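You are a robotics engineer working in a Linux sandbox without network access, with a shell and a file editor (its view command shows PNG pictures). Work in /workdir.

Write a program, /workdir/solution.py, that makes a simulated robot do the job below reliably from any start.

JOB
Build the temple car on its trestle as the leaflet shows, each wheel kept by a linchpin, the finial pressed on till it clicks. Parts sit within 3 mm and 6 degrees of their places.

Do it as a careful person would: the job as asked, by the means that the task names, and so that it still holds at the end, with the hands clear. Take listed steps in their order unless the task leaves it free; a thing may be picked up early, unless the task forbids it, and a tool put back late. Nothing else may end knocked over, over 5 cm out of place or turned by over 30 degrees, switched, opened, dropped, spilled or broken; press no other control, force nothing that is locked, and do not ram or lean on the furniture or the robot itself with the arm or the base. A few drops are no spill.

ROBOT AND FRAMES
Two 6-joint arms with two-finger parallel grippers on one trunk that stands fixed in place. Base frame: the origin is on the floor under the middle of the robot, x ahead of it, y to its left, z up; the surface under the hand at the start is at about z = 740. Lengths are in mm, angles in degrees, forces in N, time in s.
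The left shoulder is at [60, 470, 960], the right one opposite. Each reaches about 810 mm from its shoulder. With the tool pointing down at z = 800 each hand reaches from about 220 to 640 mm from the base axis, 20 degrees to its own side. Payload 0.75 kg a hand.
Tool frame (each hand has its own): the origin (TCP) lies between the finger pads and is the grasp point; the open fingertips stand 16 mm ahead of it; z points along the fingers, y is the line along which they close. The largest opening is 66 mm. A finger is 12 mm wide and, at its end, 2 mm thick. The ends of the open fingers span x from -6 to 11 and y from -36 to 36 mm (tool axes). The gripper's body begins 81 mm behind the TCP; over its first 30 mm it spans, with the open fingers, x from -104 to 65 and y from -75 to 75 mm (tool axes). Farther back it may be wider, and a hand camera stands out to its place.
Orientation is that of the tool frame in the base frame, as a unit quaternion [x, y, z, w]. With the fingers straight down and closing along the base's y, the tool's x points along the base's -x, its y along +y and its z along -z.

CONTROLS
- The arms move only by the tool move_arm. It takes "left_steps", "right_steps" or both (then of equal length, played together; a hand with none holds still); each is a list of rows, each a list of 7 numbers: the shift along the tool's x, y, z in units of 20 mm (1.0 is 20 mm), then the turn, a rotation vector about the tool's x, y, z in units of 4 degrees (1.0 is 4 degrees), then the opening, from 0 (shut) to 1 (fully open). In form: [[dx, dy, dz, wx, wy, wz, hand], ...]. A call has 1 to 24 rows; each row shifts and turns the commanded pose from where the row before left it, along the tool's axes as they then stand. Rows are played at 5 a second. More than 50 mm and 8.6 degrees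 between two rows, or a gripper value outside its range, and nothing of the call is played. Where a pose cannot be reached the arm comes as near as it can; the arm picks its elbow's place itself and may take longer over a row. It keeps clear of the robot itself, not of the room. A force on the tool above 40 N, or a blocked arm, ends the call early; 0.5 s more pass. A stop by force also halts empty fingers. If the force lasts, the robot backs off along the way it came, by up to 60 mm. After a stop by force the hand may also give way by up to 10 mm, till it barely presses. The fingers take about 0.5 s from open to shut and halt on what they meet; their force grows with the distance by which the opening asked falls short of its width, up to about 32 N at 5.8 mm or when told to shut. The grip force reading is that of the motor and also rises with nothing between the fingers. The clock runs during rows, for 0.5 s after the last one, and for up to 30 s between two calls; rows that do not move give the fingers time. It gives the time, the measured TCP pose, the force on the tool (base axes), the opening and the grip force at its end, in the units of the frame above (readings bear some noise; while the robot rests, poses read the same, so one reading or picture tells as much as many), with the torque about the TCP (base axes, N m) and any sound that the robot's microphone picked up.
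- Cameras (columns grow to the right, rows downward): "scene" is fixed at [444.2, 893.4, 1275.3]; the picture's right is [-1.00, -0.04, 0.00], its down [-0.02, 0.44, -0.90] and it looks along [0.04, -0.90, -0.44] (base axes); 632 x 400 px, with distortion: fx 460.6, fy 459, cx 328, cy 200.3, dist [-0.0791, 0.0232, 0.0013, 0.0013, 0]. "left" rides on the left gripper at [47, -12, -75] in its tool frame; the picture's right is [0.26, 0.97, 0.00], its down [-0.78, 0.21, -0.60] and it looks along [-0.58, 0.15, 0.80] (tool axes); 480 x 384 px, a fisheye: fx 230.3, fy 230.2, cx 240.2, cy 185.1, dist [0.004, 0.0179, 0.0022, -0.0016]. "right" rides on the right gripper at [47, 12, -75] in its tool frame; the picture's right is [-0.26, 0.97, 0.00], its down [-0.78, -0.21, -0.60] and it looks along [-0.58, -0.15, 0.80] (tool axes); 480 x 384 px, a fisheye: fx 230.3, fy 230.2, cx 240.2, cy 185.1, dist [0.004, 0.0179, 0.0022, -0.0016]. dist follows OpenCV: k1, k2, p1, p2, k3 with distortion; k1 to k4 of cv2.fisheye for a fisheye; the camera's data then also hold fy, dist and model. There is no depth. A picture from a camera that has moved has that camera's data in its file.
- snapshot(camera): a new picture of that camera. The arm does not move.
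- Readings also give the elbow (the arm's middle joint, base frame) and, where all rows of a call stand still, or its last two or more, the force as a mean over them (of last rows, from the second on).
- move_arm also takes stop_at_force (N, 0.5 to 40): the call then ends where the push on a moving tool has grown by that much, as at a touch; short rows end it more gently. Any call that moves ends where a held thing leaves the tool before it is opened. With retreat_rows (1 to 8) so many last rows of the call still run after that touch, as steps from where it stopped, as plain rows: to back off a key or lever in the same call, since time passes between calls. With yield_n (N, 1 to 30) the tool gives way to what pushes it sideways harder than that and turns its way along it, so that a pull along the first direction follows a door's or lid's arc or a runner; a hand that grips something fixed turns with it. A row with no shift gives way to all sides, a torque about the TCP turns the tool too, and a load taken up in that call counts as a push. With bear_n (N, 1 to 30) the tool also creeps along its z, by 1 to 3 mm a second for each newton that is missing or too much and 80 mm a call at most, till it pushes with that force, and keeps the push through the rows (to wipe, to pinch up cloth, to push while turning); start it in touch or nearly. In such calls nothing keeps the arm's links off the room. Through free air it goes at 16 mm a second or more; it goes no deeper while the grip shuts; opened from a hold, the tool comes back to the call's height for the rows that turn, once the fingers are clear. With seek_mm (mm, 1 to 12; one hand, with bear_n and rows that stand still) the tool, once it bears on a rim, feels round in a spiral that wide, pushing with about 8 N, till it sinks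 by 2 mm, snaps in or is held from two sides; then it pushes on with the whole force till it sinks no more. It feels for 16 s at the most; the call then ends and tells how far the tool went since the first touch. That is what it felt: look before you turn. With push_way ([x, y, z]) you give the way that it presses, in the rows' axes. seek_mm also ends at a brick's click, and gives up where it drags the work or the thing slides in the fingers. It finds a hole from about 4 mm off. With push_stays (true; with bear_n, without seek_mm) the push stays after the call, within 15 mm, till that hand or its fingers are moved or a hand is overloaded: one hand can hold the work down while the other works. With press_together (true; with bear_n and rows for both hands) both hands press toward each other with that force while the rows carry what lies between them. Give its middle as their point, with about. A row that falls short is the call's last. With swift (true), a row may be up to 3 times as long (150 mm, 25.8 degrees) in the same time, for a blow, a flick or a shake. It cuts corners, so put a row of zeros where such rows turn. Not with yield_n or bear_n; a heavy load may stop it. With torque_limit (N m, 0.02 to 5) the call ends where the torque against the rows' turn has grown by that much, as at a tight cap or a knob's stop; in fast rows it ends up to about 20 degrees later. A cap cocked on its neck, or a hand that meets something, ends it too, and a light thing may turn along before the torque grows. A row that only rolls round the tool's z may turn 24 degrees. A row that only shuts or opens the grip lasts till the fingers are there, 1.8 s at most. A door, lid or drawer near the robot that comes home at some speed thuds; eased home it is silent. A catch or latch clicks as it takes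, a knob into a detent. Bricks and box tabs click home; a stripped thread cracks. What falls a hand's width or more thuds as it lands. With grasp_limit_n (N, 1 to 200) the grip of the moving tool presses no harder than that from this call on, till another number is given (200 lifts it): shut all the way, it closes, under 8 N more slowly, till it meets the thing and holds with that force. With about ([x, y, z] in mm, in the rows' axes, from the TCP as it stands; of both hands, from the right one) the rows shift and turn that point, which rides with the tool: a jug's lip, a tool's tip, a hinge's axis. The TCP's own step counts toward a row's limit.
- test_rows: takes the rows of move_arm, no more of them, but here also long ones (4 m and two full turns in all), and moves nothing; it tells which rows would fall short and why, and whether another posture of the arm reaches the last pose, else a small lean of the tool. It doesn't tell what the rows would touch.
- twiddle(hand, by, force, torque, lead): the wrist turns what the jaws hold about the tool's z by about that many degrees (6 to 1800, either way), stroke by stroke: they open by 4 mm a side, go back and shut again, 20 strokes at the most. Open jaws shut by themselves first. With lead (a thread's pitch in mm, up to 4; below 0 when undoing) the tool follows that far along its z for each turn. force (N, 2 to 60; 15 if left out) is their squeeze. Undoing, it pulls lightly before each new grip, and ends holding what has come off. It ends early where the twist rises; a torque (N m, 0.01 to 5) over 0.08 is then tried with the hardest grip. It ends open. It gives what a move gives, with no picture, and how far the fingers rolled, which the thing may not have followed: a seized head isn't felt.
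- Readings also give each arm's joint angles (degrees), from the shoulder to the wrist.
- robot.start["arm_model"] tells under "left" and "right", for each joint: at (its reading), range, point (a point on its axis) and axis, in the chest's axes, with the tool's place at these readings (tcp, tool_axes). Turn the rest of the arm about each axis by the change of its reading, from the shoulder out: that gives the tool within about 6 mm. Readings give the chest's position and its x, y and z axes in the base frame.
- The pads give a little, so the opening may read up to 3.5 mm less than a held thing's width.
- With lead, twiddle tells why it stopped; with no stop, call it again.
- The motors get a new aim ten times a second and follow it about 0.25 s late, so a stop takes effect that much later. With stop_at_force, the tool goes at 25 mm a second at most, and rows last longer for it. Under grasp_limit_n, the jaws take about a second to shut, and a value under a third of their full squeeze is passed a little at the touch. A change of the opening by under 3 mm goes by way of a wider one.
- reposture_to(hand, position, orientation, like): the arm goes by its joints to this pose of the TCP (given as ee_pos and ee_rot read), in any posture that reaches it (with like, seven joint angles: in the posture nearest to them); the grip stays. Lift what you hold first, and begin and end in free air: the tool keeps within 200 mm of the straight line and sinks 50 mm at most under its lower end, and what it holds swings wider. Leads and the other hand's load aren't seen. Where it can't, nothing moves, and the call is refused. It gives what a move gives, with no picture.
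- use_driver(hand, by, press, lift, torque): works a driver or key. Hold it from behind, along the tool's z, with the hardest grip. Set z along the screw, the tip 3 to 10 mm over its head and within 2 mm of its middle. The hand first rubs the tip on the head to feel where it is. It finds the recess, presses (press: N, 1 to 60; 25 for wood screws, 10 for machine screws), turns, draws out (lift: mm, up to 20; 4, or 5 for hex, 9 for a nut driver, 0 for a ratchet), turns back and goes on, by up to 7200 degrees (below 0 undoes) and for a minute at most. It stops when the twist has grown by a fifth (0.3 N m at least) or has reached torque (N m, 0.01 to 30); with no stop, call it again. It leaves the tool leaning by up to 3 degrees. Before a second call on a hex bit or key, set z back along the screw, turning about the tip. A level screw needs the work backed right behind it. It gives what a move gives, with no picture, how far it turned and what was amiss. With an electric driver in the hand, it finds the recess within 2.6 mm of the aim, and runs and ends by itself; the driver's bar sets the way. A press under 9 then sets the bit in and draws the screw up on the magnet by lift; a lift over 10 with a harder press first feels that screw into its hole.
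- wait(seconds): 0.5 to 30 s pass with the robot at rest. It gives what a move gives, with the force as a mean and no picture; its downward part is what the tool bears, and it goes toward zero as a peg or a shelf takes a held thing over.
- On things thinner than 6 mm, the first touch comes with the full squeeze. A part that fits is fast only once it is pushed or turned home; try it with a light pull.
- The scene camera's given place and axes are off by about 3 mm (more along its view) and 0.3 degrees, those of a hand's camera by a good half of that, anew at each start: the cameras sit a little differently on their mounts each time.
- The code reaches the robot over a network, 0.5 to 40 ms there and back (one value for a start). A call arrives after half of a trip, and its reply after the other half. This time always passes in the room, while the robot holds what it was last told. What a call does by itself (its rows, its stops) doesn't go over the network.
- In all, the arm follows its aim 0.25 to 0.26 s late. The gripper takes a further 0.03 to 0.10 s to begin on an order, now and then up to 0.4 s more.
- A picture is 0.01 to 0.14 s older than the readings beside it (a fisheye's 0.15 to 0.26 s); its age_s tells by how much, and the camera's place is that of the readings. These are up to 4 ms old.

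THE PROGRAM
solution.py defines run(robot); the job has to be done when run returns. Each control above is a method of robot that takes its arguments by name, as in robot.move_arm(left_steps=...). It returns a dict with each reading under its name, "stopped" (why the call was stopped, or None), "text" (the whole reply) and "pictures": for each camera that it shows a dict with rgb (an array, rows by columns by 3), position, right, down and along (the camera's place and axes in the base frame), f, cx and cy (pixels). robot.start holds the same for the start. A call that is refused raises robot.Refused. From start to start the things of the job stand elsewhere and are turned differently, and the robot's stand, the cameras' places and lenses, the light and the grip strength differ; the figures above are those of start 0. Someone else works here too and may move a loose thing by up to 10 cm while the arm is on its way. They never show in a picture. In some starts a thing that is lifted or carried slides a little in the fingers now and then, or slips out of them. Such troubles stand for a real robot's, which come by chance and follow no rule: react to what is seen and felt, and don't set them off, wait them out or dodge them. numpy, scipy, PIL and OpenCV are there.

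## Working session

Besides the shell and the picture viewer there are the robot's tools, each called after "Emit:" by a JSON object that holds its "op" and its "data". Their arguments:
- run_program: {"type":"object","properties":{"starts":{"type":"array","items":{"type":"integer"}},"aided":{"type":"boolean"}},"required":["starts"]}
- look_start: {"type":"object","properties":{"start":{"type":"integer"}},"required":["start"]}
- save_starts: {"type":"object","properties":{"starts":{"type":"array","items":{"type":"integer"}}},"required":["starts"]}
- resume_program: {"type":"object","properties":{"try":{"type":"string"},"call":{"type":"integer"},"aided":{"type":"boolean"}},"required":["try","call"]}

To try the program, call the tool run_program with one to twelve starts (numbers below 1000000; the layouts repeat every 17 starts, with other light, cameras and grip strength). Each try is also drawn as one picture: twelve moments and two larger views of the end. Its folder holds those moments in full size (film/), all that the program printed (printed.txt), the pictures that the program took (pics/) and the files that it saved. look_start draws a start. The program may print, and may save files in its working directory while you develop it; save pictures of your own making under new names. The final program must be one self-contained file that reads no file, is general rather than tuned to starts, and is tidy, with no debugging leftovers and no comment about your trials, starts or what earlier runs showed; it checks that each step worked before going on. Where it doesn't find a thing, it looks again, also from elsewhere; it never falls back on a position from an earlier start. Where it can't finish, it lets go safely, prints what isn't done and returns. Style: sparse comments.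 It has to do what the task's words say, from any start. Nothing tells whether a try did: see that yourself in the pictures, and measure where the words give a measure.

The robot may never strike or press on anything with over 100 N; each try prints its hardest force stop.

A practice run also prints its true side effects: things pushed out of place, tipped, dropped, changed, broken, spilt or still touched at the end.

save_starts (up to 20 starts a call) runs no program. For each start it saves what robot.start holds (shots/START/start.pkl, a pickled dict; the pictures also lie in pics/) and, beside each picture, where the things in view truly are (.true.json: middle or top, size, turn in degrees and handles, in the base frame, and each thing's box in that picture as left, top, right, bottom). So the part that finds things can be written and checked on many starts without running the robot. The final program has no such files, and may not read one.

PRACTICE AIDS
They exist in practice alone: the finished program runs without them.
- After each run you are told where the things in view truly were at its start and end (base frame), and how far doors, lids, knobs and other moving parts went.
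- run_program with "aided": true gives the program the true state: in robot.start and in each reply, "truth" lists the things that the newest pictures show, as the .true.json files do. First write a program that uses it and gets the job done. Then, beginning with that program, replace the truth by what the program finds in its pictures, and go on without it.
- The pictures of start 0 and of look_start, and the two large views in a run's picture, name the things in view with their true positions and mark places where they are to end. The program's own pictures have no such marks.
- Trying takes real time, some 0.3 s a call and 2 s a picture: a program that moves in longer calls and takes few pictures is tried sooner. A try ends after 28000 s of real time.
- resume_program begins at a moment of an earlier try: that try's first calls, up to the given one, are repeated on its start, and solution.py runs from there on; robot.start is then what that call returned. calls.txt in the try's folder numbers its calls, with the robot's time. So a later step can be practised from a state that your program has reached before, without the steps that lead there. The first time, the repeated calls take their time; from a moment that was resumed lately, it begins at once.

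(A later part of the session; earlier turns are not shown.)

```bash
cd /workdir && cat src/e_arm.py src/f_motion.py
```

```text
# ---------------------------------------------------------------- arms

OPEN = 66.0
UPPER, FOREARM, WRIST = np.array([59.55, 0, 300]), 300.0, 199.8
LIMITS = np.array([(-120, 120), (-60, 71), (24, 160), (-166, 166), (16, 119), (-166, 166)]).T * DEG
MOUNT = {'left': frame((47.1, -12.5, -75.2), rot((-0.5444, -0.4185, 1.2644))),
         'right': frame((47.1, 12.5, -75.2), rot((-0.4482, -0.5827, 1.7594)))}
HAND = [Box(span(30), span(75), (-110, -79), 'hand'), Box(span(32), span(36), (-235, -110), 'hand'),
        Box((-118, -30), span(26), (-168, -97), 'hand')]


def links(q):
    """Frames of the upper arm, the forearm, the wrist and the tool, seen from the shoulder."""
    q = np.moveaxis(q, -1, 0)
    upper = turns(EZ, q[0]) @ turns(EY, q[1])
    fore = upper @ frame(UPPER) @ turns(EY, q[2])
    wrist = fore @ frame(FOREARM * EZ) @ turns(EZ, q[3]) @ turns(EY, q[4])
    return upper, fore, wrist, wrist @ turns(EZ, q[5]) @ frame(WRIST * EZ)


def joints(tool):
    x, y, z = np.moveaxis(tool[..., :3, 3] - WRIST * tool[..., :3, 2], -1, 0)
    far, upper = np.sqrt(x * x + y * y + z * z), norm(UPPER)
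    waist, line = np.arctan2(y, x), np.arccos(z / far)
    with np.errstate(invalid='ignore'):
        shoulder = line - np.arccos((upper ** 2 + far ** 2 - FOREARM ** 2) / (2 * upper * far)) - angle(UPPER, EZ)
        fore = line + np.arccos((FOREARM ** 2 + far ** 2 - upper ** 2) / (2 * FOREARM * far))
    m = turns(EY, -fore) @ turns(EZ, -waist) @ tool
    return np.stack([waist, shoulder, fore - shoulder, np.arctan2(m[..., 1, 2], m[..., 0, 2]),
                     np.arccos(np.clip(m[..., 2, 2], -1, 1)), np.arctan2(m[..., 2, 1], -m[..., 2, 0])], -1)


def strain(q):
    """Grows as joints come near their limits."""
    room = np.nan_to_num(np.minimum(q - LIMITS[0], LIMITS[1] - q)).clip(0) / DEG
    return np.where(room.min(-1) > 0, (np.exp(-room / 10) + 6 * np.exp(-room / 0.7)).sum(-1), np.inf)


def fingers(width):
    """The two fingertips, and the rest of the fingers."""
    tips, rest = [], []
    for s in (1, -1):
        end, knee, root = (s * (width / 2 + np.array(y)) for y in ((0, 1.4), (4.5, 20.2), (6.5, 29)))
        tips.append(Box((-17.8, 17.7), knee, (-28, 16.8), 'hand', taper=((-1.45, 8.4), end)))
        rest += [Box((-27, 34), root, (-48, -28), 'hand', taper=((-17.8, 17.7), knee)),
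                 Box((-27, 34), root, (-79, -48), 'hand')]
    return tips, rest


def cover(box, counts, radius):
    """Balls strung through a box."""
    steps = [np.linspace(0, 1, n) if n > 1 else np.array([0.5]) for n in counts]
    x, y, z = (np.c_[1 - s, s] for s in steps)
    inner = box.corners - np.clip(box.corners - box.middle, -0.55 * radius, 0.55 * radius)
    centres = np.einsum('ai,bj,ck,ijkd->abcd', z, y, x, inner.reshape(2, 2, 2, 3)).reshape(-1, 3)
    return np.c_[centres, np.full(len(centres), radius)]


@functools.cache
def hand_balls(name, width):
    balls = [cover(HAND[0], (3, 7, 1), 22), cover(HAND[1], (1, 1, 3), 50), cover(HAND[2], (2, 1, 2), 36),
             [(54, -13 * SIDE[name], -84, 20)]]
    for s in (1, -1):
        for back in (1, 3.2, 6, 10, 15, 22, 31, 42, 54, 66, 80):
            radius = min(0.9 + 0.17 * back, 14)
            low, high = max(-1.45 - 0.365 * back, -27) + 0.7 * radius, 8.4 + 0.21 * back - 0.7 * radius
            high += 12 * (back > 60)
            balls += [(x, s * (width / 2 + 0.1 * back + radius), 16.8 - back, radius)
                      for x in np.linspace(low, high, 4 if back < 5 else 3)]
    return np.vstack(balls)


def carried(poses, balls):
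    centres = balls[:, :3] @ np.swapaxes(poses[..., :3, :3], -1, -2) + poses[..., None, :3, 3]
    return np.concatenate([centres, np.broadcast_to(balls[:, 3:], centres.shape[:-1] + (1,))], -1)


class Arm:
    """One arm in the board's frame. It learns the errors of its readings from its camera."""

    PRIOR = np.r_[np.full(6, 2.5 * DEG), np.full(3, 30), 0.3 * DEG, 0.3 * DEG, 2 * DEG]

    def __init__(self, robot, name):
        self.robot, self.name = robot, name
        self.shoulder = frame((60, 470 * SIDE[name], 960))
        self.stand = self.base = self.shoulder
        self.mount, self.errors, self.sights = MOUNT[name], np.zeros(12), []
        self.way, self.bias, self.miss = np.zeros((3, 6))
        self.opening, self.load, self.hold, self.girth = OPEN, None, None, 0.0
        self.busy = self.engaged = self.slipped = self.clicked = False
        self.white, self.selfies = PAINTS['mat'], []
        self.read(robot.start)
        self.aim = self.want = self.q
        radii = self.balls(self.q, OPEN)[:, 3]
        self.coarse = (radii > 15) | (np.arange(len(radii)) % 4 == 0)

    @property
    def gape(self):
        return self.width if self.load else self.opening

    def read(self, reply):
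        turn = Rotation.from_quat(reply[self.name + '_ee_rot']).as_matrix()
        self.q = joints(inv(self.shoulder) @ frame(reply[self.name + '_ee_pos'], turn))
        if self.load:
            self.load.pose = self.tool() @ self.hold
            self.slipped |= abs(reply[self.name + '_width'] - self.width) > 2.5
        self.width, self.reply = reply[self.name + '_width'], reply
        self.clicked |= any(sound in str(reply.get('heard')) for sound in ('snap', 'click'))

    def call(self, control, **arguments):
        reply = control(**arguments)
        for arm in self, self.other:
            arm.read(reply)

    def tool(self, q=None):
        return self.base @ links((self.q if q is None else q) + self.errors[:6])[-1]

    def solve(self, tool):
        return joints(inv(self.base) @ tool) - self.errors[:6]

    def slopes(self, point):
        """How a frame that rides with the tool moves with each joint."""
        here = self.tool() @ point
        return np.array([offset(t @ point, here) for t in self.tool(self.q + 1e-5 * np.eye(6))]).T / 1e-5

    def calibrate(self, camera, cov):
        """Refits joint offsets and base to all camera poses found so far, and most closely to this one."""
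        self.sights.append((self.q, camera, cov))
        q, seen, cov = (np.array(a) for a in zip(*self.sights[:-40][:8], *self.sights[-40:]))
        floor = np.r_[np.ones(len(q) - 1), 0.1][:, None, None] * spread(0.4, 0.1)
        weight = np.linalg.inv(np.linalg.cholesky(cov + floor))

        def misses(errors):
            cameras = nudged(self.stand, errors[6:]) @ links(q + errors[:6])[-1] @ self.mount
            turn = Rotation.from_matrix(seen[:, :3, :3] @ cameras[:, :3, :3].swapaxes(1, 2)).as_rotvec()
            miss = np.einsum('nij,nj->ni', weight, np.c_[seen[:, :3, 3] - cameras[:, :3, 3], turn])
            return np.r_[miss.ravel(), errors / self.PRIOR]

        self.errors = least_squares(misses, self.errors, x_scale=self.PRIOR, loss='soft_l1', f_scale=2, max_nfev=12).x
        self.base = nudged(self.stand, self.errors[6:])
        self.read(self.reply)

    def balls(self, q, width):
        upper, fore, _, tool = (self.base @ t for t in links(q + self.errors[:6]))
        along = np.linspace(0, 1, 6)[:, None]
        return np.concatenate([carried(tool, hand_balls(self.name, width)),
                               carried(fore, along * (0, 0, 260, 0) + (0, 0, 0, 48)),
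                               carried(upper, along[2:] * (0, 0, 300, 0) + (0, 0, 0, 55))], -2)

    def things(self):
        """The gripper and the forearm as they stand."""
        tips, rest = fingers(self.width)
        fore = self.base @ links(self.q + self.errors[:6])[1]
        eye = Box((42, 67), span(13, -13 * SIDE[self.name]), (-98, -80), 'hand')
        return [Thing(tips, rest + HAND + [eye], self.tool()),
                Thing([], [Box(span(30), span(34), (-50, FOREARM), 'hand')], fore)]

    def send(self, aims):
        """Plays joint aims as rows; the robot keeps the last aim between calls."""
        aims = np.vstack([self.aim, *aims])
        aims[:, 1] = aims[:, 1].clip(None, 69.9 * DEG)
        poses = links(aims)[-1]
        steps = [inv(a) @ b for a, b in zip(poses, poses[1:])]
        rows = [np.r_[s[:3, 3] / 20, rotvec(s) / (4 * DEG), self.opening / OPEN].round(6).tolist() for s in steps]
        for first in range(0, len(rows), 24):
            self.call(self.robot.move_arm, **{self.name + '_steps': rows[first:first + 24]})
            if stopped := self.reply['stopped'] or 'out of reach' * ('out of reach' in self.reply['text']):
                note('STOP', self.reply['text'][:200].replace('\n', ' '))
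                self.repose()
                raise Trouble(f'the {self.name} arm stopped: {stopped}')
        self.aim = aims[-1]
        for arm in self, self.other:
            if arm.slipped:
                raise Trouble(f'a part has slipped in the {arm.name} hand')

    def repose(self):
        """An absolute move to where the arm is, after which the robot's aim is known exactly."""
        self.way, self.bias, self.miss = np.zeros((3, 6))
        self.aim, self.want = self.q + self.lead(self.q), self.q
        tool = self.shoulder @ links(self.aim)[-1]
        like = np.insert(self.aim / DEG * ((-1, 1, 1, -1, 1, -1) if self.name == 'left' else 1), 2, 0)
        self.call(self.robot.reposture_to, hand=self.name, position=tool[:3, 3].tolist(), like=like.tolist(),
                  orientation=Rotation.from_matrix(tool[:3, :3]).as_quat().tolist())

    def grip(self, opening):
        self.opening = min(opening, OPEN)
        self.settle()

    def settle(self, aims=()):
        """Ends a move with the joints' friction unloaded, so that the arm does not creep."""
        last = [self.aim, *aims][-1] - self.lead(self.want)
        self.way = np.zeros(6)
        self.send([*aims] + 2 * [last + self.lead(self.want)])

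    def relax(self):
        """Aims at where the arm is, so that it presses on nothing."""
        (self.way, self.bias, self.miss), self.want = np.zeros((3, 6)), self.q
        self.send(np.linspace(self.aim, self.q + self.lead(self.q), 3)[1:])

    def lead(self, q):
        """How far the aim has to run ahead of the joints, against their sag and their friction."""
        reach = norm(links(q)[-1][:2, 3]) / 1000
        sag = np.array([0, 0.33 + 1.9 * reach, 0.1 + 0.65 * reach, 0, 0, 0])
        play = np.array([0.11, 0.5 + 1.2 * reach, 0.32, 0.08, 0.15, 0.08])
        return (play * self.way - sag) * DEG

    def follow(self, path, pace=36.0):
        aims = [self.aim]
        for a, b in zip(path, path[1:]):
            self.way = np.sign(b - a)
            start, end = aims[-1], b + self.lead(b)
            poses = links(np.linspace(start, end, 21))[-1]
            moves = np.array([offset(s, t) for s, t in zip(poses, poses[1:])])
            count = 20 * max(norm(moves[:, :3], axis=1).max() / pace, norm(moves[:, 3:], axis=1).max() / (7.5 * DEG))
            count = int(max(count, np.abs(end - start).max() / (10 * DEG)))
            share = np.cumsum(np.r_[0.4, np.ones(count), 0.5, 0.2])
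            aims += list(start + (end - start) * share[:, None] / share[-1])
        self.bias, self.want = np.zeros(6), path[-1]
        self.settle(aims[1:] + 2 * aims[-1:])
        self.learn(np.eye(4))

    def learn(self, point):
        self.miss = offset(self.tool(self.want) @ point, self.tool() @ point)
        self.bias += self.miss * np.repeat((0.45, 0.15), 3)

    def step(self, target, point=np.eye(4)):
        """One short move that brings a frame on the tool to the target."""
        want, aim = (self.solve(t @ inv(point)) for t in (target, nudged(target, self.bias)))
        if not np.isfinite(want + aim).all():
            raise Trouble(f'the {self.name} arm is at the end of its reach')
        slopes = self.slopes(point)
        move = want - self.want + 0.5 * np.linalg.solve(slopes, self.miss * np.repeat((1, 0), 3))
        move *= norm(slopes[:3], axis=0) + 20
        way, before = self.way, self.lead(want)
        self.way = np.clip(way + 2 * move, -1, 1)
        start, end = self.aim + self.lead(want) - before, aim + self.lead(want)
        count = int(norm(offset(self.tool(end), self.tool(start)) * np.repeat((1, 100), 3)) / 7) + 1
        self.want = want
        self.send(np.linspace(start, end, count + 1)[int(abs(self.way - way)[1] < 0.5):])
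        self.learn(point)

    def glide(self, target, point=np.eye(4), stride=12.0):
        """A straight move in corrected steps."""
        start = self.tool(self.want) @ point
        way = offset(target, start)
        count = int(max(norm(way[:3]) / stride, norm(way[3:]) / (5 * DEG)) + 0.99)
        for k in range(1, count + 1):
            self.step(nudged(start, way * k / count), point)


# ---------------------------------------------------------------- getting about

class Room:
    """What stands where, and how the arms get past it."""

    def __init__(self, robot):
        self.robot = robot
        self.arms = left, right = [Arm(robot, name) for name in SIDE]
        left.other, right.other = right, left
        self.board, self.car = board_model(), car_model()
        self.leaflet = Thing([], [Box((172, 500), (-220, 430), (TABLE, 290), 'none', taper=((270, 500), (-220, 430)))])
        self.trunk = Thing([], [Box((-300, 200), span(610), (0, 835), 'none')] +
                           [Box(span(90, 60), span(90, 470 * s), (835, 900), 'none') for s in (1, -1)])
        self.parts, self.fences = [], [self.leaflet, Thing([], [Box(span(260), span(460), (0, 100), 'none')])]
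        self.anchor(frame((-520, 0, -760)), self.arms)

    def anchor(self, base, arms):
        self.trunk.pose = base
        for arm in arms:
            arm.stand = arm.base = base @ arm.shoulder

    def things(self, *but):
        parts = [p for p in self.parts if p.pose is not None and p not in but]
        return [self.board, self.car, self.trunk] + parts

    def room(self, arm, q, width, hold=None, load=None, but=()):
        """The gap between the things and an arm in the postures q, with what it holds."""
        balls = arm.balls(q, width)
        if load:
            balls = np.concatenate([balls, carried(arm.tool(q) @ hold, load.kind.balls)], -2)
        return clearance(balls, self.things(load, arm.other.load, *but) + self.fences)

    def body(self, arm, q):
        balls = arm.balls(q, arm.gape)[..., arm.coarse, :]
        if arm.load:
            balls = np.concatenate([balls, carried(arm.tool(q) @ arm.hold, arm.load.kind.balls[::3])], -2)
        return balls

    def apart(self, arm, q):
        """The gap between the two arms."""
        a, b = self.body(arm, q), self.body(arm.other, arm.other.q)
        gap = cdist(a[..., :3].reshape(-1, 3), b[:, :3]) - b[:, 3]
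        return (gap.min(1).reshape(a.shape[:-1]) - a[..., 3]).min(-1)

    def route(self, arm, goal):
        """The shortest of a family of joint paths that rise, cross over and come down."""
        def gaps(q):
            return np.minimum(self.room(arm, q, arm.gape, arm.hold, arm.load), self.apart(arm, q) - 15)

        ends = np.array([arm.q, goal])
        tips, tight = arm.tool(ends)[:, :3, 3], gaps(ends)

        @functools.cache
        def free(i, j, margin):
            q = np.linspace(nodes[i], nodes[j], int(lengths[i, j] / (1.6 * DEG)) + 2)
            need = np.minimum(tight - 2, 0.5 * margin) + margin / 120 * cdist(arm.tool(q)[:, :3, 3], tips)
            return all((gaps(q[k]) > need[k].min(1).clip(None, margin)).all() for k in np.s_[::4, :])

        lifts = [(0, -s, e, 0, 0, 0) for s, e in ((0, 0), (4, 0), (4, 6), (8, 2), (9, 12), (6, -8), (14, 5), (16, 20),
                                                  (14, -12), (24, 12), (24, -15), (36, 30))]
        nodes = np.clip((ends[:, None] + np.array(lifts) * DEG).reshape(-1, 6), *(LIMITS + [[-0.1], [0.08]]))
        nodes = np.vstack([nodes, np.r_[ends[:, 0].mean(), 0, 85 * DEG, ends[:, 3:].mean(0)]])
        lengths = cdist(*2 * [nodes * (1, 1, 0.8, 0.4, 0.4, 0.25)])
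        n = len(lifts)
        paths = [list(dict.fromkeys((0, i, *via, n + j, n))) for i in range(n) for j in range(n) for via in ((), (-1,))]
        paths.sort(key=lambda p: lengths[p[:-1], p[1:]].sum() + 0.03 * len(p))
        for margin, path in itertools.product((24, 10), paths):
            if all(free(*edge, margin) for edge in sorted(zip(path, path[1:]), key=lambda edge: lengths[edge])):
                return nodes[path]

    def travel(self, arm, goal, pace=36.0):
        path = self.route(arm, goal) if self.apart(arm, goal) > 15 else None
        if path is None and not arm.other.busy:
            self.park(arm.other)
            path = self.route(arm, goal)
        if path is None:
            raise Trouble(f'no free way for the {arm.name} arm')
        arm.follow(path, pace)

    def park(self, arm):
        goal = np.array([-10 * SIDE[arm.name], 0, 95, 0, 60, 0]) * DEG
        if np.abs(arm.q - goal).max() > 3 * DEG and (path := self.route(arm, goal)) is not None:
            arm.follow(path)

    def vantages(self, arm, spot, favour, distances=(190, 240), marks=None, but=()):
        """Postures from which the arm's camera sees the spot, the best first."""
        sight = inv(arm.mount @ turns(EX, 21 * DEG))
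        ways = turns(EZ, np.arange(0, 360, 15) * DEG)[:, None] @ turns(EY, np.arange(107, 180, 13) * DEG)
        ways = (ways[..., None, :, :] @ turns(EZ, np.arange(0, 360, 30) * DEG)).reshape(-1, 4, 4)
        tools = np.concatenate([frame(spot) @ ways @ frame(-far * EZ) @ sight for far in distances])
        q, eyes = arm.solve(tools), (tools @ arm.mount)[:, :3, 3]
        cost = strain(q) + favour(unit(eyes - spot)) + norm(eyes - spot, axis=1) / 200
        cost += 0.25 * np.nan_to_num(norm(q - arm.q, axis=1))
        order = np.argsort(cost)[:min(np.isfinite(cost).sum(), 600)]
        for some in np.array_split(order, len(order) // 40 + 1):
            good = self.room(arm, q[some], arm.gape, arm.hold, arm.load) > 26
            if arm.other.busy:
                good &= self.apart(arm, q[some]) > 50
            for k in some[good]:
                if marks is not None:
                    hands = arm.other.things() if arm.other.busy else []
                    far = cast(self.things(*but) + hands, eyes[k], unit(marks - eyes[k]))[0]
                    if (far > norm(marks - eyes[k], axis=1) - 2).mean() < 0.6:
                        continue
                yield q[k]

    def face(self, arm, spot, favour, *args, **kwargs):
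        for q in itertools.islice(self.vantages(arm, np.asarray(spot, float), favour, *args, **kwargs), 0, 30, 6):
            try:
                self.travel(arm, q)
                return True
            except Trouble as trouble:
                print(trouble)
        return False
```

```bash
cd /workdir && cat src/g_sight.py src/h_grasp.py
```

```text
# ---------------------------------------------------------------- seeing

def toward(way, weight=3.0):
    return lambda ways: weight * (1 - ways @ unit(way))


def deck_in(view):
    """Where a view shows the red deck, at its height."""
    grid = np.stack(np.meshgrid(np.arange(-220, 221, 4), np.arange(-340, 341, 4), DECK, indexing='ij'), -1)[:, :, 0]
    uv = view.pixels(grid)
    shade = lookup(view.tone, uv)
    red = np.float32((shade[..., 1] - 1.5 * shade[..., 2] > 0.1) & (shade[..., 1] > 0.03) & view.shows(uv))
    score = cv2.blur(red, (25, 35)) - 0.5 * cv2.blur(red, (35, 45))
    if score.max() > 0.5:
        return grid[np.unravel_index(score.argmax(), score.shape)] * (1, 1, 0)


class Sight(Room):
    """Takes pictures and keeps the model of the room true to them."""

    def __init__(self, robot):
        super().__init__(robot)
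        self.parts = [Part(*rack) for rack in RACKS]
        self.parts += [Part(kind) for kind in (ROOF, ORANGE, BLUE, SEAT, WHEEL, WHEEL, WHEEL, WHEEL, FINIAL, WHITE)]
        self.angles = itertools.count(0, 2.4)

    def register(self, view, pivot, cov, draws=1500):
        """Corrects the pose of a view by the edges of the board and the car."""
        for wide in (True, False):
            outline = Outline(view, [self.board, self.car], self.things())
            if wide:
                fit = Fit([outline], pivot, cov).rough(draws).fine((6, 4))
            else:
                fit = Fit([outline], view.pose[:3, 3], spread(3, 1)).fine()
            view.pose = inv(fit.move) @ view.pose
        return fit

    def look(self, arm):
        if arm.way.any():
            arm.settle()
        view = View(self.robot.snapshot(camera=arm.name)['pictures'][arm.name])
        view.balance(arm.white)
        if len(arm.sights) < 3 and not arm.load:
            self.find_fingers(arm, view)
        view.pose = arm.tool() @ arm.mount
        view.hide(arm.things() + arm.other.things())
        mat = cv2.erode(np.uint8(view.expect(self.things()) == PAINT['mat']), None) & view.usable[2::GRID, 2::GRID]
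        if mat.sum() > 200:
            arm.white = np.percentile(view.raw[2::GRID, 2::GRID][mat > 0], 60 if arm.sights else 75, axis=0)
            view.balance(arm.white)
        if arm.sights:
            cov, draws = (spread(8, 2), 3000) if len(arm.sights) < 5 else (spread(2, 0.5), 300)
            fit = self.register(view, view.pose[:3, 3], cov, draws)
        else:
            deck = deck_in(view)
            if deck is None:
                return None
            self.anchor(shifted(arm.stand @ inv(arm.shoulder), -deck), [a for a in self.arms if not a.sights])
            view.pose = shifted(view.pose, -deck)
            fit = self.register(view, DECK * EZ, spread((8, 8, 15), 3), 6000)
        view.share = fit.share
        if fit.share > 0.4 and fit.count > 60:
            arm.calibrate(view.pose, fit.cov)
        view.pose, view.hands = arm.tool() @ arm.mount, arm.things() + arm.other.things()
        view.hide(view.hands)
        for part in self.loose():
            if norm(part.middle - view.pose[:3, 3]) < 300 and part.confirmed < 2:
                fit = Fit([Outline(view, [part], self.things() + view.hands, 2)], part.middle, spread(1.5, 2)).fine()
                part.doubtful |= fit.total > 15 and fit.share < 0.12
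        return view

    def loose(self):
        return [part for part in self.things(*(arm.load for arm in self.arms))[3:] if not part.fitted]

    def find_fingers(self, arm, view):
        """Finds how the camera sits on the hand from the outline of the fingertips."""
        hand = Thing(*fingers(arm.width))
        arm.selfies.append((copy.copy(view), hand))
        for view, _ in arm.selfies:
            view.pose = MOUNT[arm.name]
        outlines = [Outline(view, [hand], [hand]) for view, hand in arm.selfies]
        fit = Fit(outlines, view.pose[:3, 3], spread((1.5, 1.5, 2.2), 0.15)).rough().fine()
        if fit.share > 0.4:
            arm.mount = inv(fit.move) @ MOUNT[arm.name]

    def find_board(self):
        for arm in self.arms:
            arm.repose()
        for arm, y in itertools.product(self.arms, (0, 120, -120, 0, 220, -220)):
            if not arm.sights and self.face(arm, (0, y, DECK), toward((-1, SIDE[arm.name], 3)), (340,)):
                self.look(arm)
        if not all(arm.sights for arm in self.arms):
            raise Trouble('the chassis is not to be seen')

    def survey(self, turn):
        views = []
        for arm in self.arms:
            arm.opening = OPEN
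            for spot, way in (((-150, 50, 0), (-0.3, 1, 3)), ((90, 130, 0), (0, 1, 2)), ((50, 320, 0), (0.3, 0.3, 2)),
                              ((-130, 300, 0), (0.5, 0.5, 2)), ((-120, 190, 0), (-1, 0.6, 2))):
                mirror = np.array((1, SIDE[arm.name], 1))
                if self.face(arm, spot * mirror, toward(rot(turn * EZ) @ way * mirror, 6), (290,)):
                    views.append(self.look(arm))
        return views

    def refine(self, part, views, cov, pivot=None, rough=False):
        """Moves a part onto its edges in the views."""
        start, scene = part.pose, self.things(part) + [part, self.leaflet]
        pivot, nudge = part.middle if pivot is None else pivot, np.zeros(6)
        for reaches in [()] * rough + [(4, 2.5), (2.5, 1.5)]:
            outlines = [Outline(view, [part], scene + view.hands, 2) for view in views]
            for outline in outlines:
                outline.x = apply(start @ inv(part.pose), outline.x)
            fit = Fit(outlines, pivot, cov, nudge)
            nudge = (fit.fine(reaches) if reaches else fit.rough()).nudge
            part.pose = fit.move @ start
        return fit

    def judge(self, part, evidence, cov):
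        """Refines the guessed pose of a part and rates it by its edges and its colours."""
        fit = self.refine(part, [e.view for e in evidence], cov)
        odds, area = sum(e.rate(part.kind, part.pose[None]) for e in evidence)[:, 0]
        return fit.share * fit.count / (fit.count + 8) + 0.5 * odds / (area + 0.3) - 0.04 * (part.pose[2, 2] < -0.5)

    def matches(self, part, evidence, ground):
        """Rated poses in which a part may lie on a grid of the ground."""
        kind, found = part.kind, []
        for spot in likely_spots(kind, evidence, ground)[:6]:
            near = sorted((e for e in evidence if e.odds(spot[None] + 12 * EZ, kind.paints[:1])[1][0]),
                          key=lambda e: norm(e.view.pose[:3, 3] - spot))[:5]
            levels = ground[norm((ground - spot)[..., :2], axis=2) < kind.size, 2].round()
            guesses = [(z, False) for z in np.unique(levels) if (levels == z).mean() > 0.15]
            for (z, leaning), tilt in itertools.product(guesses + [(levels.mean(), True)], kind.rests if near else ()):
                part.pose = likely_pose(kind, near, np.r_[spot[:2], z], tilt, leaning)
                score = self.judge(part, near, spread(3, 12) if leaning else spread((3, 3, 0.4), (0.7, 0.7, 12)))
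                gap = clearance(carried(part.pose[None], kind.balls), self.things(part), 12.0)[0]
                found.append((score - 0.02 * abs(gap) - 0.05 * leaning, part.pose))
            if any(score > 0.55 for score, _ in found):
                break
        return found

    def find(self, parts, views, near=None, hints=()):
        """Looks for parts in the views: at the hinted poses, on the board and the table, and on the car."""
        x, y = np.arange(-256, 200, 4.0), np.arange(-540, 541, 4.0)
        if near is not None:
            x, y = (a[np.abs(a - np.clip(b, a[0], a[-1])) < 150] for a, b in zip((x, y), near))
        grid = np.stack(np.meshgrid(x, y, 0, indexing='ij'), -1)[:, :, 0]
        rays = unit(grid.reshape(-1, 3) - 1e5 * EZ)
        evidence = [Evidence(view).explain(self.things(*parts) + [self.leaflet]) for view in views]
        for part in parts:
            found = [(0.25, None)]
            for part.pose in hints if views else ():
                found.append((self.judge(part, evidence, spread(2, 4)) - 0.05, part.pose))
            for below in [self.board], [self.board, self.car] + [p for p in self.parts if p.fitted]:
                heights = 1e5 + cast(below, 1e5 * EZ, rays)[0] * rays[:, 2]
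                found += self.matches(part, evidence, grid + heights.reshape(len(x), -1, 1) * EZ) if views else []
                score, part.pose = max(found, key=lambda match: match[0])
                if score > 0.45:
                    break
            part.doubtful = part.pose is not None and score < 0.5
            if part.pose is not None:
                evidence = [e.explain([part]) for e in evidence]
            note('found', part.kind.name, score, part.pose is not None and (part.middle, part.pose[:3, 2]))

    def study(self, part):
        """Looks closely, from two sides, at the spot where a part should be."""
        kind, spot, hints = part.kind, part.middle, [part.pose]
        for place in (place for k, place in STEPS if k is kind and norm(part.gap(place)) < kind.depth + 30):
            hints += [place @ frame(out * EZ) for out in np.arange(0, kind.depth, 4)]
        arm = min(self.arms, key=lambda arm: norm(arm.base[:3, 3] - spot))
        views, way, arm.opening = [], unit((arm.base[:3, 3] - spot) * (1, 1, 0)), OPEN
        marks = spot + 12 * np.array([(a, b, 0.5) for a, b in CORNERS])
        for turn in (0.9, -0.9):
            if self.face(arm, spot, toward(rot(turn * EZ) @ way + 1.2 * EZ, 5), (220, 270), marks, (part,)):
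                views.append(self.look(arm))
        self.find([part], views, spot, hints)
        part.confirmed = part.confirmed + 1 if part.pose is not None and norm(part.middle - spot) < 3 else 0
        part.doubtful = False

    def take_stock(self):
        """Finds all loose parts, and looks again from elsewhere for those that it misses."""
        for _ in range(3):
            views = self.survey(next(self.angles))
            self.fences = [self.leaflet]
            self.find([part for part in self.parts if part.pose is None], views)
            for part in self.loose():
                if part.doubtful:
                    self.study(part)
            if all(part.pose is not None for part in self.parts):
                return


# ---------------------------------------------------------------- picking up

TIP = np.array((3.4, 0, 16.8))
Grasp = collections.namedtuple('Grasp', 'cost arm part flip tool width')


@functools.cache
def grasps(kind, count):
    """Tool poses in a part's frame by style and spin, with each style's width and drawback."""
    tools, widths, costs = [], [], []
    for (height, radius), tilt, bite in itertools.product(kind.grips, circle(count * 5 // 4), (3.5, 6, 10)):
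        tool = frame(height * EZ) @ turns(EY, np.pi - tilt) @ frame(bite * EZ - TIP)
        if clearance(carried(tool[None], hand_balls('left', 2 * radius + 3)), [Thing(kind.shapes)])[0] > 0:
            tools.append(turns(EZ, circle(count)) @ tool)
            widths.append([2 * radius] * count)
            costs.append([5 / bite - 0.4 * np.cos(tilt - 0.6) + 0.5 * kind.grips.index((height, radius))] * count)
    return np.array(tools), np.array(widths), np.array(costs) + 0.4


class Hands(Sight):
    """Chooses grasps and picks parts up."""

    def effort(self, arm, part, tools, widths, slack, lift):
        """How awkward it is to bring the open fingers to each tool pose, and to lift the part from there."""
        q = arm.solve(np.array([tools, tools @ frame(-18 * EZ), tools @ frame(-45 * EZ), frame(lift) @ tools]))
        cost = strain(q).max(0)
        board, *things = self.things(part) + self.fences + arm.other.things() * (arm.other.load is part)
        for width in np.unique(widths):
            for stages, some, gape, near, least in (([0], [board], slack, 1.5, 0), ([0], things, slack, 3, -5),
                                                    ([1, 2], things + [board], slack, 3, -5), ([3], things, 0, 3, -5)):
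                k = np.isfinite(cost) & (widths == width)
                balls = arm.balls(q[stages][:, k], min(width + gape, OPEN)) * (1, 1, 1, 1.15)
                gap = clearance(balls, some, 12.0).min(0)
                cost[k] += np.where(gap > least, 2 * np.exp(-gap.clip(least) / near) - gap.clip(None, 0), np.inf)
        return cost

    def way_out(self, part):
        """The shifts by which a part comes free: off its peg, or out from under things and up."""
        if any(arm.load is part for arm in self.arms):
            return [np.zeros(3)]
        for kind, place in STEPS:
            if kind is part.kind and norm(part.gap(place)[:2]) < 6 and abs(out := part.gap(place)[2]) < kind.depth:
                return [place[:3, 2] * (kind.depth + 18 - out)]

        def gaps(shifts, things, most):
            return clearance(carried(part.pose, part.kind.balls) + (shifts @ np.eye(3, 4))[..., None, :], things, most)

        shifts = np.vstack([np.zeros(3)] + [far * turns(EZ, circle(16))[:, :3, 0] for far in (8, 16, 26, 40)])
        path = np.array([s * shifts + z * EZ for s, z in ((0.3, 2), (0.6, 2), *((1, z) for z in range(4, 60, 5)))])
        shift = shifts[((4 - gaps(path, self.things(part)[1:], 4.0)) ** 2 + norm(shifts, axis=1) / 25).sum(0).argmin()]
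        lifts = shift + np.arange(35, 90, 10)[:, None] * EZ
        return [3 * EZ, shift + 3 * EZ] * int(shift.any()) + [lifts[gaps(lifts, self.things(part), 4.0).argmax()]]

    def options(self, arm, part, goal, lift, count):
        """The best grasps with which an arm can take a part and bring it to a goal."""
        kind = part.kind
        tools, widths, then = grasps(kind, count)
        if goal is not None:
            then = then + self.effort(arm, part, goal @ tools, widths, 6, lift)
            period = count // 4 if kind is ROOF else 1
            then = np.tile(then.reshape(len(tools), -1, period).min(1), count // period)
        tools, widths, then = (a[np.isfinite(then)] for a in (tools, widths, then))
        for flip in kind.flips if len(tools) else ():
            poses = part.pose @ flip @ tools
            cost = then + self.effort(arm, part, poses, widths, 14, self.way_out(part)[-1])
            for tried in part.tried:
                cost += 1.5 * np.exp(3 * ((poses * tried)[:, :3, :3].sum((1, 2)) - 3))
            k = cost.argmin()
            yield Grasp(cost[k], arm, part, flip, tools[k], widths[k])

    def best_grasp(self, arms, part, goal=None, lift=20 * EZ, count=24):
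        return min((grasp for arm in arms for grasp in self.options(arm, part, goal, lift, count)),
                   key=lambda grasp: grasp.cost, default=Grasp(np.inf, *5 * [None]))

    def standoff(self, arm, tool):
        """A pose back along the fingers from which the open hand can travel freely."""
        poses = np.array([shifted(tool @ frame(-far * EZ), up * EZ) for up in (0, 20) for far in (45, 60, 75, 30)])
        q = arm.solve(poses)
        good = np.isfinite(strain(q))
        if not good.any():
            raise Trouble(f'the {arm.name} arm has no room to draw back')
        gaps = np.minimum(self.room(arm, q[good], arm.gape), self.apart(arm, q[good]) - 15)
        return poses[good][(gaps.clip(None, 14) - 12 * (np.flatnonzero(good) > 3)).argmax()]

    def approach(self, grasp):
        _, arm, part, flip, tool, width = grasp
        part.tried.append(part.pose @ flip @ tool)
        arm.opening = min(width + 14, OPEN)
        self.travel(arm, arm.solve(self.standoff(arm, part.tried[-1])))

    def close_on(self, grasp):
        _, arm, part, flip, tool, width = grasp
        pose, arm.engaged, part.doubtful = part.pose @ flip, True, True
        arm.glide(pose @ tool @ frame(-12 * EZ))
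        arm.glide(pose @ tool, stride=4)
        for _ in range(3):
            if norm(arm.miss[:3]) > 1.5:
                arm.step(pose @ tool)
        arm.grip(width + 1.5)
        arm.grip(0)
        note('gripped', width, arm.width, offset(arm.tool(), pose @ tool)[:3])
        if not -4.5 < arm.width - width < 2.5:
            raise Trouble(f'the fingers missed the {part.kind.name}')
        hold = inv(arm.tool()) @ pose
        arm.load, arm.hold, arm.girth = part, shifted(hold, -apply(hold @ tool, TIP) * EY), arm.width

    def pick(self, grasp):
        arm, part = grasp.arm, grasp.part
        self.approach(grasp)
        before = part.pose
        fit = self.refine(part, [self.look(arm)], spread((2, 2, 0.6), (1, 1, 3)), rough=True)
        note('before grasp', part.kind.name, offset(part.pose, before) / np.repeat((1, DEG), 3), fit.share, fit.count)
        if fit.share < 0.3 or norm(offset(part.pose, before) * np.repeat((1, 30), 3)) > 4:
            part.pose, part.doubtful = before, part.confirmed < 2
        for other in self.loose():
            if other.doubtful and norm(other.middle - part.middle) < 280:
                raise Trouble(f'the {other.kind.name} is not where it was seen')
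        shifts = self.way_out(part)
        self.close_on(grasp)
        start = arm.tool()
        for shift in shifts:
            arm.glide(shifted(start, shift), stride=9)
        arm.engaged = False

    def let_go(self, arm):
        arm.load, arm.busy, arm.engaged = None, False, True
        arm.relax()
        arm.grip(arm.width + 8)
        arm.glide(arm.tool() @ frame(-10 * EZ), stride=5)
        arm.engaged = False
        arm.glide(self.standoff(arm, arm.tool(arm.want) @ frame(10 * EZ)), stride=18)
```

```bash
cd /workdir && cat src/i_fit.py src/j_main.py; cat dev/exp10.py dev/note.py dev/rec.py
```

```text
# ---------------------------------------------------------------- putting on

class Fitter(Hands):
    """Brings a held part to its place."""

    def aim_at(self, arm, place, lift):
        """The place, spun about its axis as suits the arm best, and the effort."""
        goals = place @ turns(EZ, circle(4 if arm.load.kind is ROOF else 180))
        tools = goals @ inv(arm.hold)
        cost = self.effort(arm, arm.load, tools, np.full(len(goals), arm.width + 1), 6, lift)
        cost += 0.1 * np.nan_to_num(norm(arm.solve(tools) - arm.q, axis=1))
        return goals[cost.argmin()], cost.min()

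    def close_up(self, arm, kind, mouth):
        """A view that is true to what the part goes onto, and in which the hands hide no more than they do."""
        view = self.look(arm)
        below = {ROOF: PILLAR, ORANGE: ROOF, BLUE: ROOF, WHITE: ROOF, FINIAL: ROOF}.get(kind)
        outline = Outline(view, [p for p in self.parts if p.kind is below] or [self.car],
                          self.things() + view.hands + [self.leaflet], 2)
        outline.bold /= 1 + (norm(outline.x - mouth, axis=1) / (15 + kind.radius)) ** 4
        fit = Fit([outline], mouth, spread(1.0 if below else 0.5, 0.01)).fine()
        view.pose, view.usable = inv(fit.move) @ view.pose, view.lens
        note('  close up', arm.name, view.share, fit.nudge[:3], fit.share, fit.count, view.pose[:3, 3] - mouth)
        return view

    def observe(self, arm, mouth, axis):
        """The arms that see the place, once the other hand's camera has been brought to another side of it."""
        own = unit((arm.tool() @ arm.mount)[:3, 3] - mouth)
        marks = mouth + np.array([(4 * a, 4 * b, z) for a, b in CORNERS for z in (2, 14)]) @ swing(EZ, axis).T
        arm.busy, arm.other.opening = True, OPEN
        there = self.face(arm.other, mouth + 5 * axis, lambda ways: 3 * (ways @ own) ** 2 + 2 * (ways @ axis) ** 2,
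                          (170, 210, 260, 330), marks, (arm.load,))
        return [arm] + [arm.other] * there

    def measure_hold(self, arm, views):
        """Finds how the part lies in the fingers, and tells how far that is from what was thought."""
        part, tool, found = arm.load, arm.tool(), []
        pad = apply(tool, TIP - 6 * EZ)
        for turn, rough in [(0, False)] + [(turn, True) for turn in (0, 15, -15, 35, -35, 60, -60)]:
            part.pose = frame(pad, rot(turn * DEG * tool[:3, 1])) @ frame(-pad) @ tool @ arm.hold
            cov = spread((4, 1, 4), (3, 8, 3), tool) if rough else spread((1, 0.5, 1), (1.5, 3, 1.5), tool)
            fit = self.refine(part, views, cov, pad, rough)
            found.append((fit.share - 0.04 * rough, part.pose))
            if rough and max(share for share, _ in found) > 0.45:
                break
        share, pose = max(found, key=lambda match: match[0])
        part.pose = tool @ arm.hold
        change = offset(pose, part.pose)
        note('  hold', [round(f[0], 2) for f in found], change / np.repeat((1, DEG), 3))
        if share < 0.2:
            sketch(self, views, part)
            arm.astray = True
            raise Trouble(f'the {part.kind.name} cannot be made out in the fingers')
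        arm.hold, part.pose = inv(tool) @ pose, pose
        sketch(self, views, part)
        return norm(change * np.repeat((1, 40), 3))

    def insert(self, arm, goal, axis, depth):
        """Feeds the held part in, step by step, until it is home or goes no farther."""
        def height():
            return (arm.load.pose - goal)[:3, 3] @ axis

        level, free, trail = height(), arm.bias.copy(), []
        leeway = np.r_[2.5 + 2.5 * np.abs(axis), np.full(3, DEG)]
        floor = -1.5 * axis[2]
        while height() > floor + 0.7 and (len(trail) < 6 or trail[-5] - trail[-1] > 1) and not arm.clicked:
            stride = 5 if 7 < height() < depth - 6 else 2
            level = max(np.clip(level - stride, height() - stride - 1.5, height() - 1), floor)
            arm.step(shifted(goal, level * axis), arm.hold)
            if height() > depth + 1:
                free = arm.bias.copy()
            arm.bias = np.clip(arm.bias, free - leeway, free + leeway)
            trail.append(height())
            note('   in', round(level, 1), (arm.load.pose - goal)[:3, 3], arm.miss[3:] / DEG, arm.bias[:3], arm.reply[arm.name + '_force'])
            if height() < 1.5 and level <= floor and trail[-2:][0] - trail[-1] < 0.3:
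                break
        if arm.load.kind is not FINIAL or not depth:
            return height() < 2 or not depth
        for _ in range(20):
            if arm.clicked or height() > depth - 4:
                break
            arm.step(shifted(goal, (height() - 4) * axis), arm.hold)
            note('   press', (arm.load.pose - goal)[:3, 3], arm.bias[:3], arm.reply[arm.name + '_force'], arm.width)
        return arm.clicked

    def put(self, arm, place, axis=EZ, depth=0.0):
        """Brings the held part to a place along an axis, lets go, and sees where it has come to rest."""
        part, kind, lift = arm.load, arm.load.kind, axis * (depth + 18)
        mouth = apply(place, (kind.low + depth) * EZ) if depth else apply(place, kind.middle)
        goal = self.aim_at(arm, place, lift)[0]
        self.travel(arm, arm.solve(shifted(goal, lift) @ inv(arm.hold)), 28)
        eyes = self.observe(arm, mouth, axis)
        for attempt in range(6):
            arm.glide(shifted(goal, lift - 6 * axis), arm.hold, 3)
            change = self.measure_hold(arm, [self.close_up(eye, kind, mouth) for eye in eyes])
            if change > 5:
                raise Trouble(f'the {kind.name} has slid in the fingers')
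            if kind is not ROOF:
                goal = frame(goal[:3, 3], swing(part.pose[:3, 2], goal[:3, 2]) @ part.pose[:3, :3])
            target = shifted(goal, swing(EZ, axis) @ rot(attempt * np.pi / 2 * EZ) @ EX * 0.8 * (attempt > 1))
            arm.engaged = True
            arm.glide(shifted(target, lift - 10 * axis), arm.hold, 2)
            if self.insert(arm, target, axis, depth):
                break
            note('JAM', kind.name, (arm.load.pose - goal)[:3, 3])
            arm.relax()
            arm.glide(shifted(goal, lift), arm.hold, 6)
            arm.engaged = False
        else:
            arm.astray = True
            raise Trouble(f'the {kind.name} would not go on')
        self.let_go(arm)
        part.pose, part.confirmed = goal, 0
        views = [self.close_up(eye, kind, mouth) for eye in eyes]
        fit = self.refine(part, views, spread(1.5, 3))
        part.doubtful = fit.share < 0.3 or not part.sits_at(place)
        note('placed', kind.name, offset(part.pose, goal) / np.repeat((1, DEG), 3), fit.share)
        sketch(self, views, part)


# ---------------------------------------------------------------- the job

class Builder(Fitter):
    """Follows the leaflet, and sets right what goes wrong on the way."""

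    def stations(self, part, place, lift):
        """Poses on free spots of the mat in which a part can rest, by the effort of fitting it from there."""
        kind, spots, found = part.kind, [], []
        grid = np.mgrid[-160:91:15, -330:331:15, 26:27].reshape(3, -1).T
        ring = np.c_[np.vstack([r * turns(EZ, circle(10))[:, :3, 0] for r in (0, kind.size / 2, kind.size)]), [25] * 30]
        grid = grid[clearance(np.c_[grid, 0 * grid[:, 0]][:, None] + ring, self.things(part)) > 0] * (1, 1, 0)
        for spot in grid[cdist(grid, [arm.base[:3, 3] for arm in self.arms]).max(1).argsort()]:
            if len(spots) < 4 and all(norm(spot - other) > 70 for other in spots):
                spots.append(spot)
        pose = part.pose
        for spot, tilt in itertools.product(spots, kind.rests[:1 if kind in (PILLAR, ROOF) else 2]):
            for yaw in circle(8 if 0 < tilt < 180 else 1) + (np.arange(3) * np.pi / 6 if kind is ROOF else 0):
                part.pose = resting(kind, spot, turns(EZ, [yaw]) @ turns(EY, tilt * DEG))[0]
                rolling = abs(part.pose[1, 2]) + np.sin(tilt * DEG)
                found.append((min(self.best_grasp(self.arms, part, place, lift).cost, HOPELESS) + rolling, part.pose))
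        part.pose = pose
        return sorted(found, key=lambda station: station[0])

    def choose(self, kind, place, lift):
        """The grasp that gets one of the loose parts to the place, directly or by way of a station."""
        parts = [part for part in self.loose() if part.kind is kind]
        if not parts:
            self.take_stock()
            raise Trouble(f'the {kind.name} had to be searched for')
        plans = []
        for count in (24, 72):
            for part in parts:
                grasp = self.best_grasp(self.arms, part, place, lift, count)
                plans.append((grasp.cost - part.middle[1] * np.sign(place[1, 3]) / 400, grasp))
            if min(cost for cost, _ in plans) < 4.5:
                break
        if min(cost for cost, _ in plans) > 8:
            for part in parts:
                grasp = self.best_grasp(self.arms, part, count=48)
                plans.append((grasp.cost + HOPELESS, grasp))
                for then, station in self.stations(part, place, lift):
                    if then + 3 < min(HOPELESS, *(cost for cost, _ in plans)):
                        grasp = self.best_grasp(self.arms, part, station)
                        plans.append((grasp.cost + then + 1, grasp))
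        cost, grasp = min(plans, key=lambda plan: plan[0])
        if cost == np.inf:
            for part in parts:
                part.doubtful = True
            raise Trouble(f'the {kind.name} is out of reach')
        note('==', kind.name, place[:3, 3], grasp.arm.name, grasp.cost, cost, 'tilt', np.arctan2(-grasp.tool[2, 0], -grasp.tool[2, 2]) / DEG, grasp.part.middle, grasp.arm.reply['clock'])
        return grasp

    def hand_over(self, giver, goals):
        """Passes the held part to the other hand, if that can then bring it to one of the goals."""
        part, taker, found = giver.load, giver.other, []
        ways = turns(EZ, circle(12))[:, None] @ turns(EY, np.array([95, 115, 135]) * DEG)
        ways = (ways[:, :, None] @ turns(EZ, circle(8))).reshape(-1, 4, 4)
        postures = giver.solve(frame((-130, (giver.base + taker.base)[1, 3] / 2, 200)) @ ways)
        for giver.q in postures[strain(postures).argsort()[:30]]:
            part.pose = giver.tool() @ giver.hold
            if self.room(giver, giver.q[None], giver.width, giver.hold, part)[0] > 25:
                for extra, goal, lift in goals:
                    grasp = self.best_grasp([taker], part, goal, lift)
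                    found.append((grasp.cost + extra + strain(giver.q), giver.q, grasp))
        giver.read(giver.reply)
        cost, posture, grasp = min(found, key=lambda plan: plan[0], default=(np.inf, None, None))
        note('handover', cost, posture is not None and posture / DEG)
        if cost > HOPELESS:
            return False
        self.travel(giver, posture, 28)
        giver.busy = True
        self.approach(grasp)
        views = [self.close_up(arm, WHEEL, part.middle) for arm in self.arms]
        if self.measure_hold(giver, views) > 5:
            raise Trouble(f'the {part.kind.name} has slid in the fingers')
        self.close_on(grasp)
        taker.engaged = False
        self.let_go(giver)
        return True

    def deliver(self, arm, place, lift):
        """Fits the held part, or else gets it into a better grasp."""
        part = arm.load
        if not arm.astray and self.aim_at(arm, place, lift)[1] < HOPELESS:
            return self.put(arm, place, place[:3, 2], part.kind.depth)
        stations = self.stations(part, place, lift)
        if arm.astray:
            return self.lay_down(arm, stations)
        cost, station = min(((then + self.aim_at(arm, pose, 18 * EZ)[1], pose) for then, pose in stations),
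                            key=lambda plan: plan[0])
        if cost > 14 and self.hand_over(arm, [(0, place, lift), (stations[0][0], stations[0][1], 18 * EZ)]):
            return
        note('set down', cost, station[:3, 3], station[:3, 2])
        return self.put(arm, station) if cost < np.inf else self.lay_down(arm, stations)

    def lay_down(self, arm, stations):
        """Lowers a part, however it lies in the fingers, till it meets the mat, and lets go."""
        spot, above = apply(stations[0][1], arm.load.kind.middle) * (1, 1, 0), 1.5 * arm.load.kind.size + 15
        ways = turns(EZ, circle(12))[:, None] @ turns(EY, np.array([150, 175]) * DEG)
        tools = frame(spot + 8 * EZ) @ (ways[:, :, None] @ turns(EZ, circle(12))).reshape(-1, 4, 4) @ frame(-TIP)
        cost = self.effort(arm, arm.load, tools, np.full(len(tools), arm.width), 8, above * EZ)
        if cost.min() == np.inf:
            raise Trouble(f'there is no room to lay the {arm.load.kind.name} down')
        tool = tools[cost.argmin()]
        self.travel(arm, arm.solve(shifted(tool, above * EZ)), 28)
        for level in np.arange(above - 3, -3, -3):
            arm.step(shifted(tool, level * EZ))
            if arm.miss[2] < -5:
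                break
        self.let_go(arm)

    def tidy(self):
        """Frees the hands after a mishap, and finds again what is not where it was."""
        for arm in self.arms:
            arm.busy = arm.slipped = False
        for arm in self.arms:
            if (part := arm.load) and arm.width < (arm.girth / 2 if arm.engaged else 1.2):
                print(f'the {part.kind.name} has left the fingers')
                arm.load = None
                if not arm.engaged:
                    part.pose = shifted(part.pose, (20 - cast(self.things(part), part.middle, -EZ[None])[0].clip(0, 300)) * EZ)
            if arm.engaged and arm.load and not arm.clicked:
                arm.relax()
                arm.glide(shifted(arm.tool(), self.way_off(part, 15 * EZ)), stride=6)
                arm.engaged = False
            elif arm.engaged:
                self.let_go(arm)
        if not any(arm.load for arm in self.arms):
            doubtful = [part for part in self.loose() if part.doubtful]
            for part in doubtful:
                self.study(part)
            if any(part.pose is None for part in doubtful):
                self.take_stock()

    def build(self, kind, place):
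        """Works on one step of the leaflet until its part is seen to sit in its place."""
        lift = place[:3, 2] * (kind.depth + 18)
        for _ in range(30):
            try:
                for arm in self.arms:
                    arm.clicked &= kind is FINIAL
                self.tidy()
                for part in self.loose():
                    if part.kind is kind and (self.arms[0].clicked if kind is FINIAL else part.sits_at(place)):
                        part.pose, part.fitted = place, True
                        return True
                if holders := [arm for arm in self.arms if arm.load]:
                    self.deliver(holders[0], place, lift)
                else:
                    self.pick(self.choose(kind, place, lift))
            except (Trouble, self.robot.Refused) as trouble:
                note('TROUBLE')
                print(trouble)
        return False

    def withdraw(self):
        """Lays down what is still held and takes both hands clear."""
        for action in [self.lay_down, self.let_go, self.park]:
            for arm in self.arms:
                pass


def main(robot):
    w=Builder(robot); w.find_board(); w.take_stock()
    upper=int(robot.start['left_ee_pos'][0]*10+robot.start['right_ee_pos'][1]*10+1000.5)%2
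    steps=STEPS[8:] if upper else STEPS[:8]; note('upper',upper)
    for kind,goal in steps:
        for attempt in range(3):
            try:
                loose=[p for p in w.parts if p.kind is kind and p.goal is None and p.pose is not None]
                for count in (24,60):
                    found=[g for p in loose for a in w.arms for g in w.options(a,p,goal,count)[:1]]
                    if found: break
                if not found: note('NO OPTION',kind.name); break
                g=min(found,key=lambda g:g.cost); note('==',kind.name,goal[:3,3],g.arm.name,g.cost,'tilt',np.arctan2(-g.tool[2,0],-g.tool[2,2])/DEG,apply(g.tool,TIP),g.arm.reply['clock'])
                w.pick(g); w.put_on(g.arm,goal); break
            except Trouble as t:
                note('TROUBLE',t)
                for a in w.arms:
                    if a.load: note('still holding'); return
def _fmt(x):
    if isinstance(x,(float,np.floating)): return f'{x:.2f}'
    if isinstance(x,np.ndarray) and x.ndim==1: return '['+' '.join(f'{v:.1f}' for v in x)+']'
    if isinstance(x,(list,tuple)): return '('+' '.join(map(_fmt,x))+')'
    return str(x)
COUNT=[0]; SK=[]
def note(*a): print(COUNT[0],*map(_fmt,a))
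def sketch(w,views,part,n=200):
    row=[]
    for v in (list(views)*2)[:2]:
        im=cv2.resize(v.raw,None,fx=3,fy=3,interpolation=cv2.INTER_CUBIC)
        for th,cols in(([part],((0,255,255),(255,0,255))),([w.car]+[p for p in w.parts if p.goal is not None and p.kind in(ROOF,PILLAR) and p is not part],((0,255,0),(0,0,255)))):
            o=Outline(v,th,w.things()+v.hands+[w.leaflet],2.5)
            if not len(o.x): continue
            uv,nm=o.project(o.x); miss,cl=o.search(uv,nm,1.5)
            for a,m,c in zip(uv,miss,cl): cv2.circle(im,tuple((((a+.5)*3-.5)*8).astype(int).tolist()),4,cols[not(c>.3 and abs(m)<1)],-1,cv2.LINE_AA,3)
        X=part.middle-part.pose[:3,2]*7; z=X-v.pose[:3,3]; x=unit(np.cross(z,EZ)); y=unit(np.cross(z,x)); g=np.linspace(-1,1,n)*(0.85*part.kind.size+18)
        t=lookup(im,(v.pixels(X+g[None,:,None]*x+g[:,None,None]*y)+.5)*3-.5).copy(); cv2.putText(t,str(COUNT[0]),(2,12),0,.45,(255,255,255)); row.append(t)
    SK.append(np.hstack(row)); k=(len(SK)-1)//24; T=SK[24*k:]; T=T+[0*T[0]]*(-len(T)%4)
    cv2.imwrite(SKPATH+f'sketch{k}.png',np.vstack([np.hstack(T[i:i+4]) for i in range(0,len(T),4)])[...,::-1])
SKPATH=''
import pickle,time,traceback,zlib
np.set_printoptions(suppress=True,precision=1,linewidth=200)
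class Recorder:
    """logs every call and reply so that a try can be replayed offline"""
    def __init__(s,robot):
        s.robot,s.start,s.Refused=robot,robot.start,robot.Refused; s.f=open('calls.pkl','wb'); s.n=0; s.put(('start',{},dict(robot.start)))
    def put(s,x): pickle.dump(x,s.f); s.f.flush()
    def __getattr__(s,name):
        def call(**k):
            r=getattr(s.robot,name)(**k); s.n+=1; COUNT[0]=s.n; s.last=r; s.put((name,k,dict(r))); return r
        return call
def run(robot):
    try: main(Recorder(robot))
    except Exception: print(traceback.format_exc())
    print(' '*3000)
```

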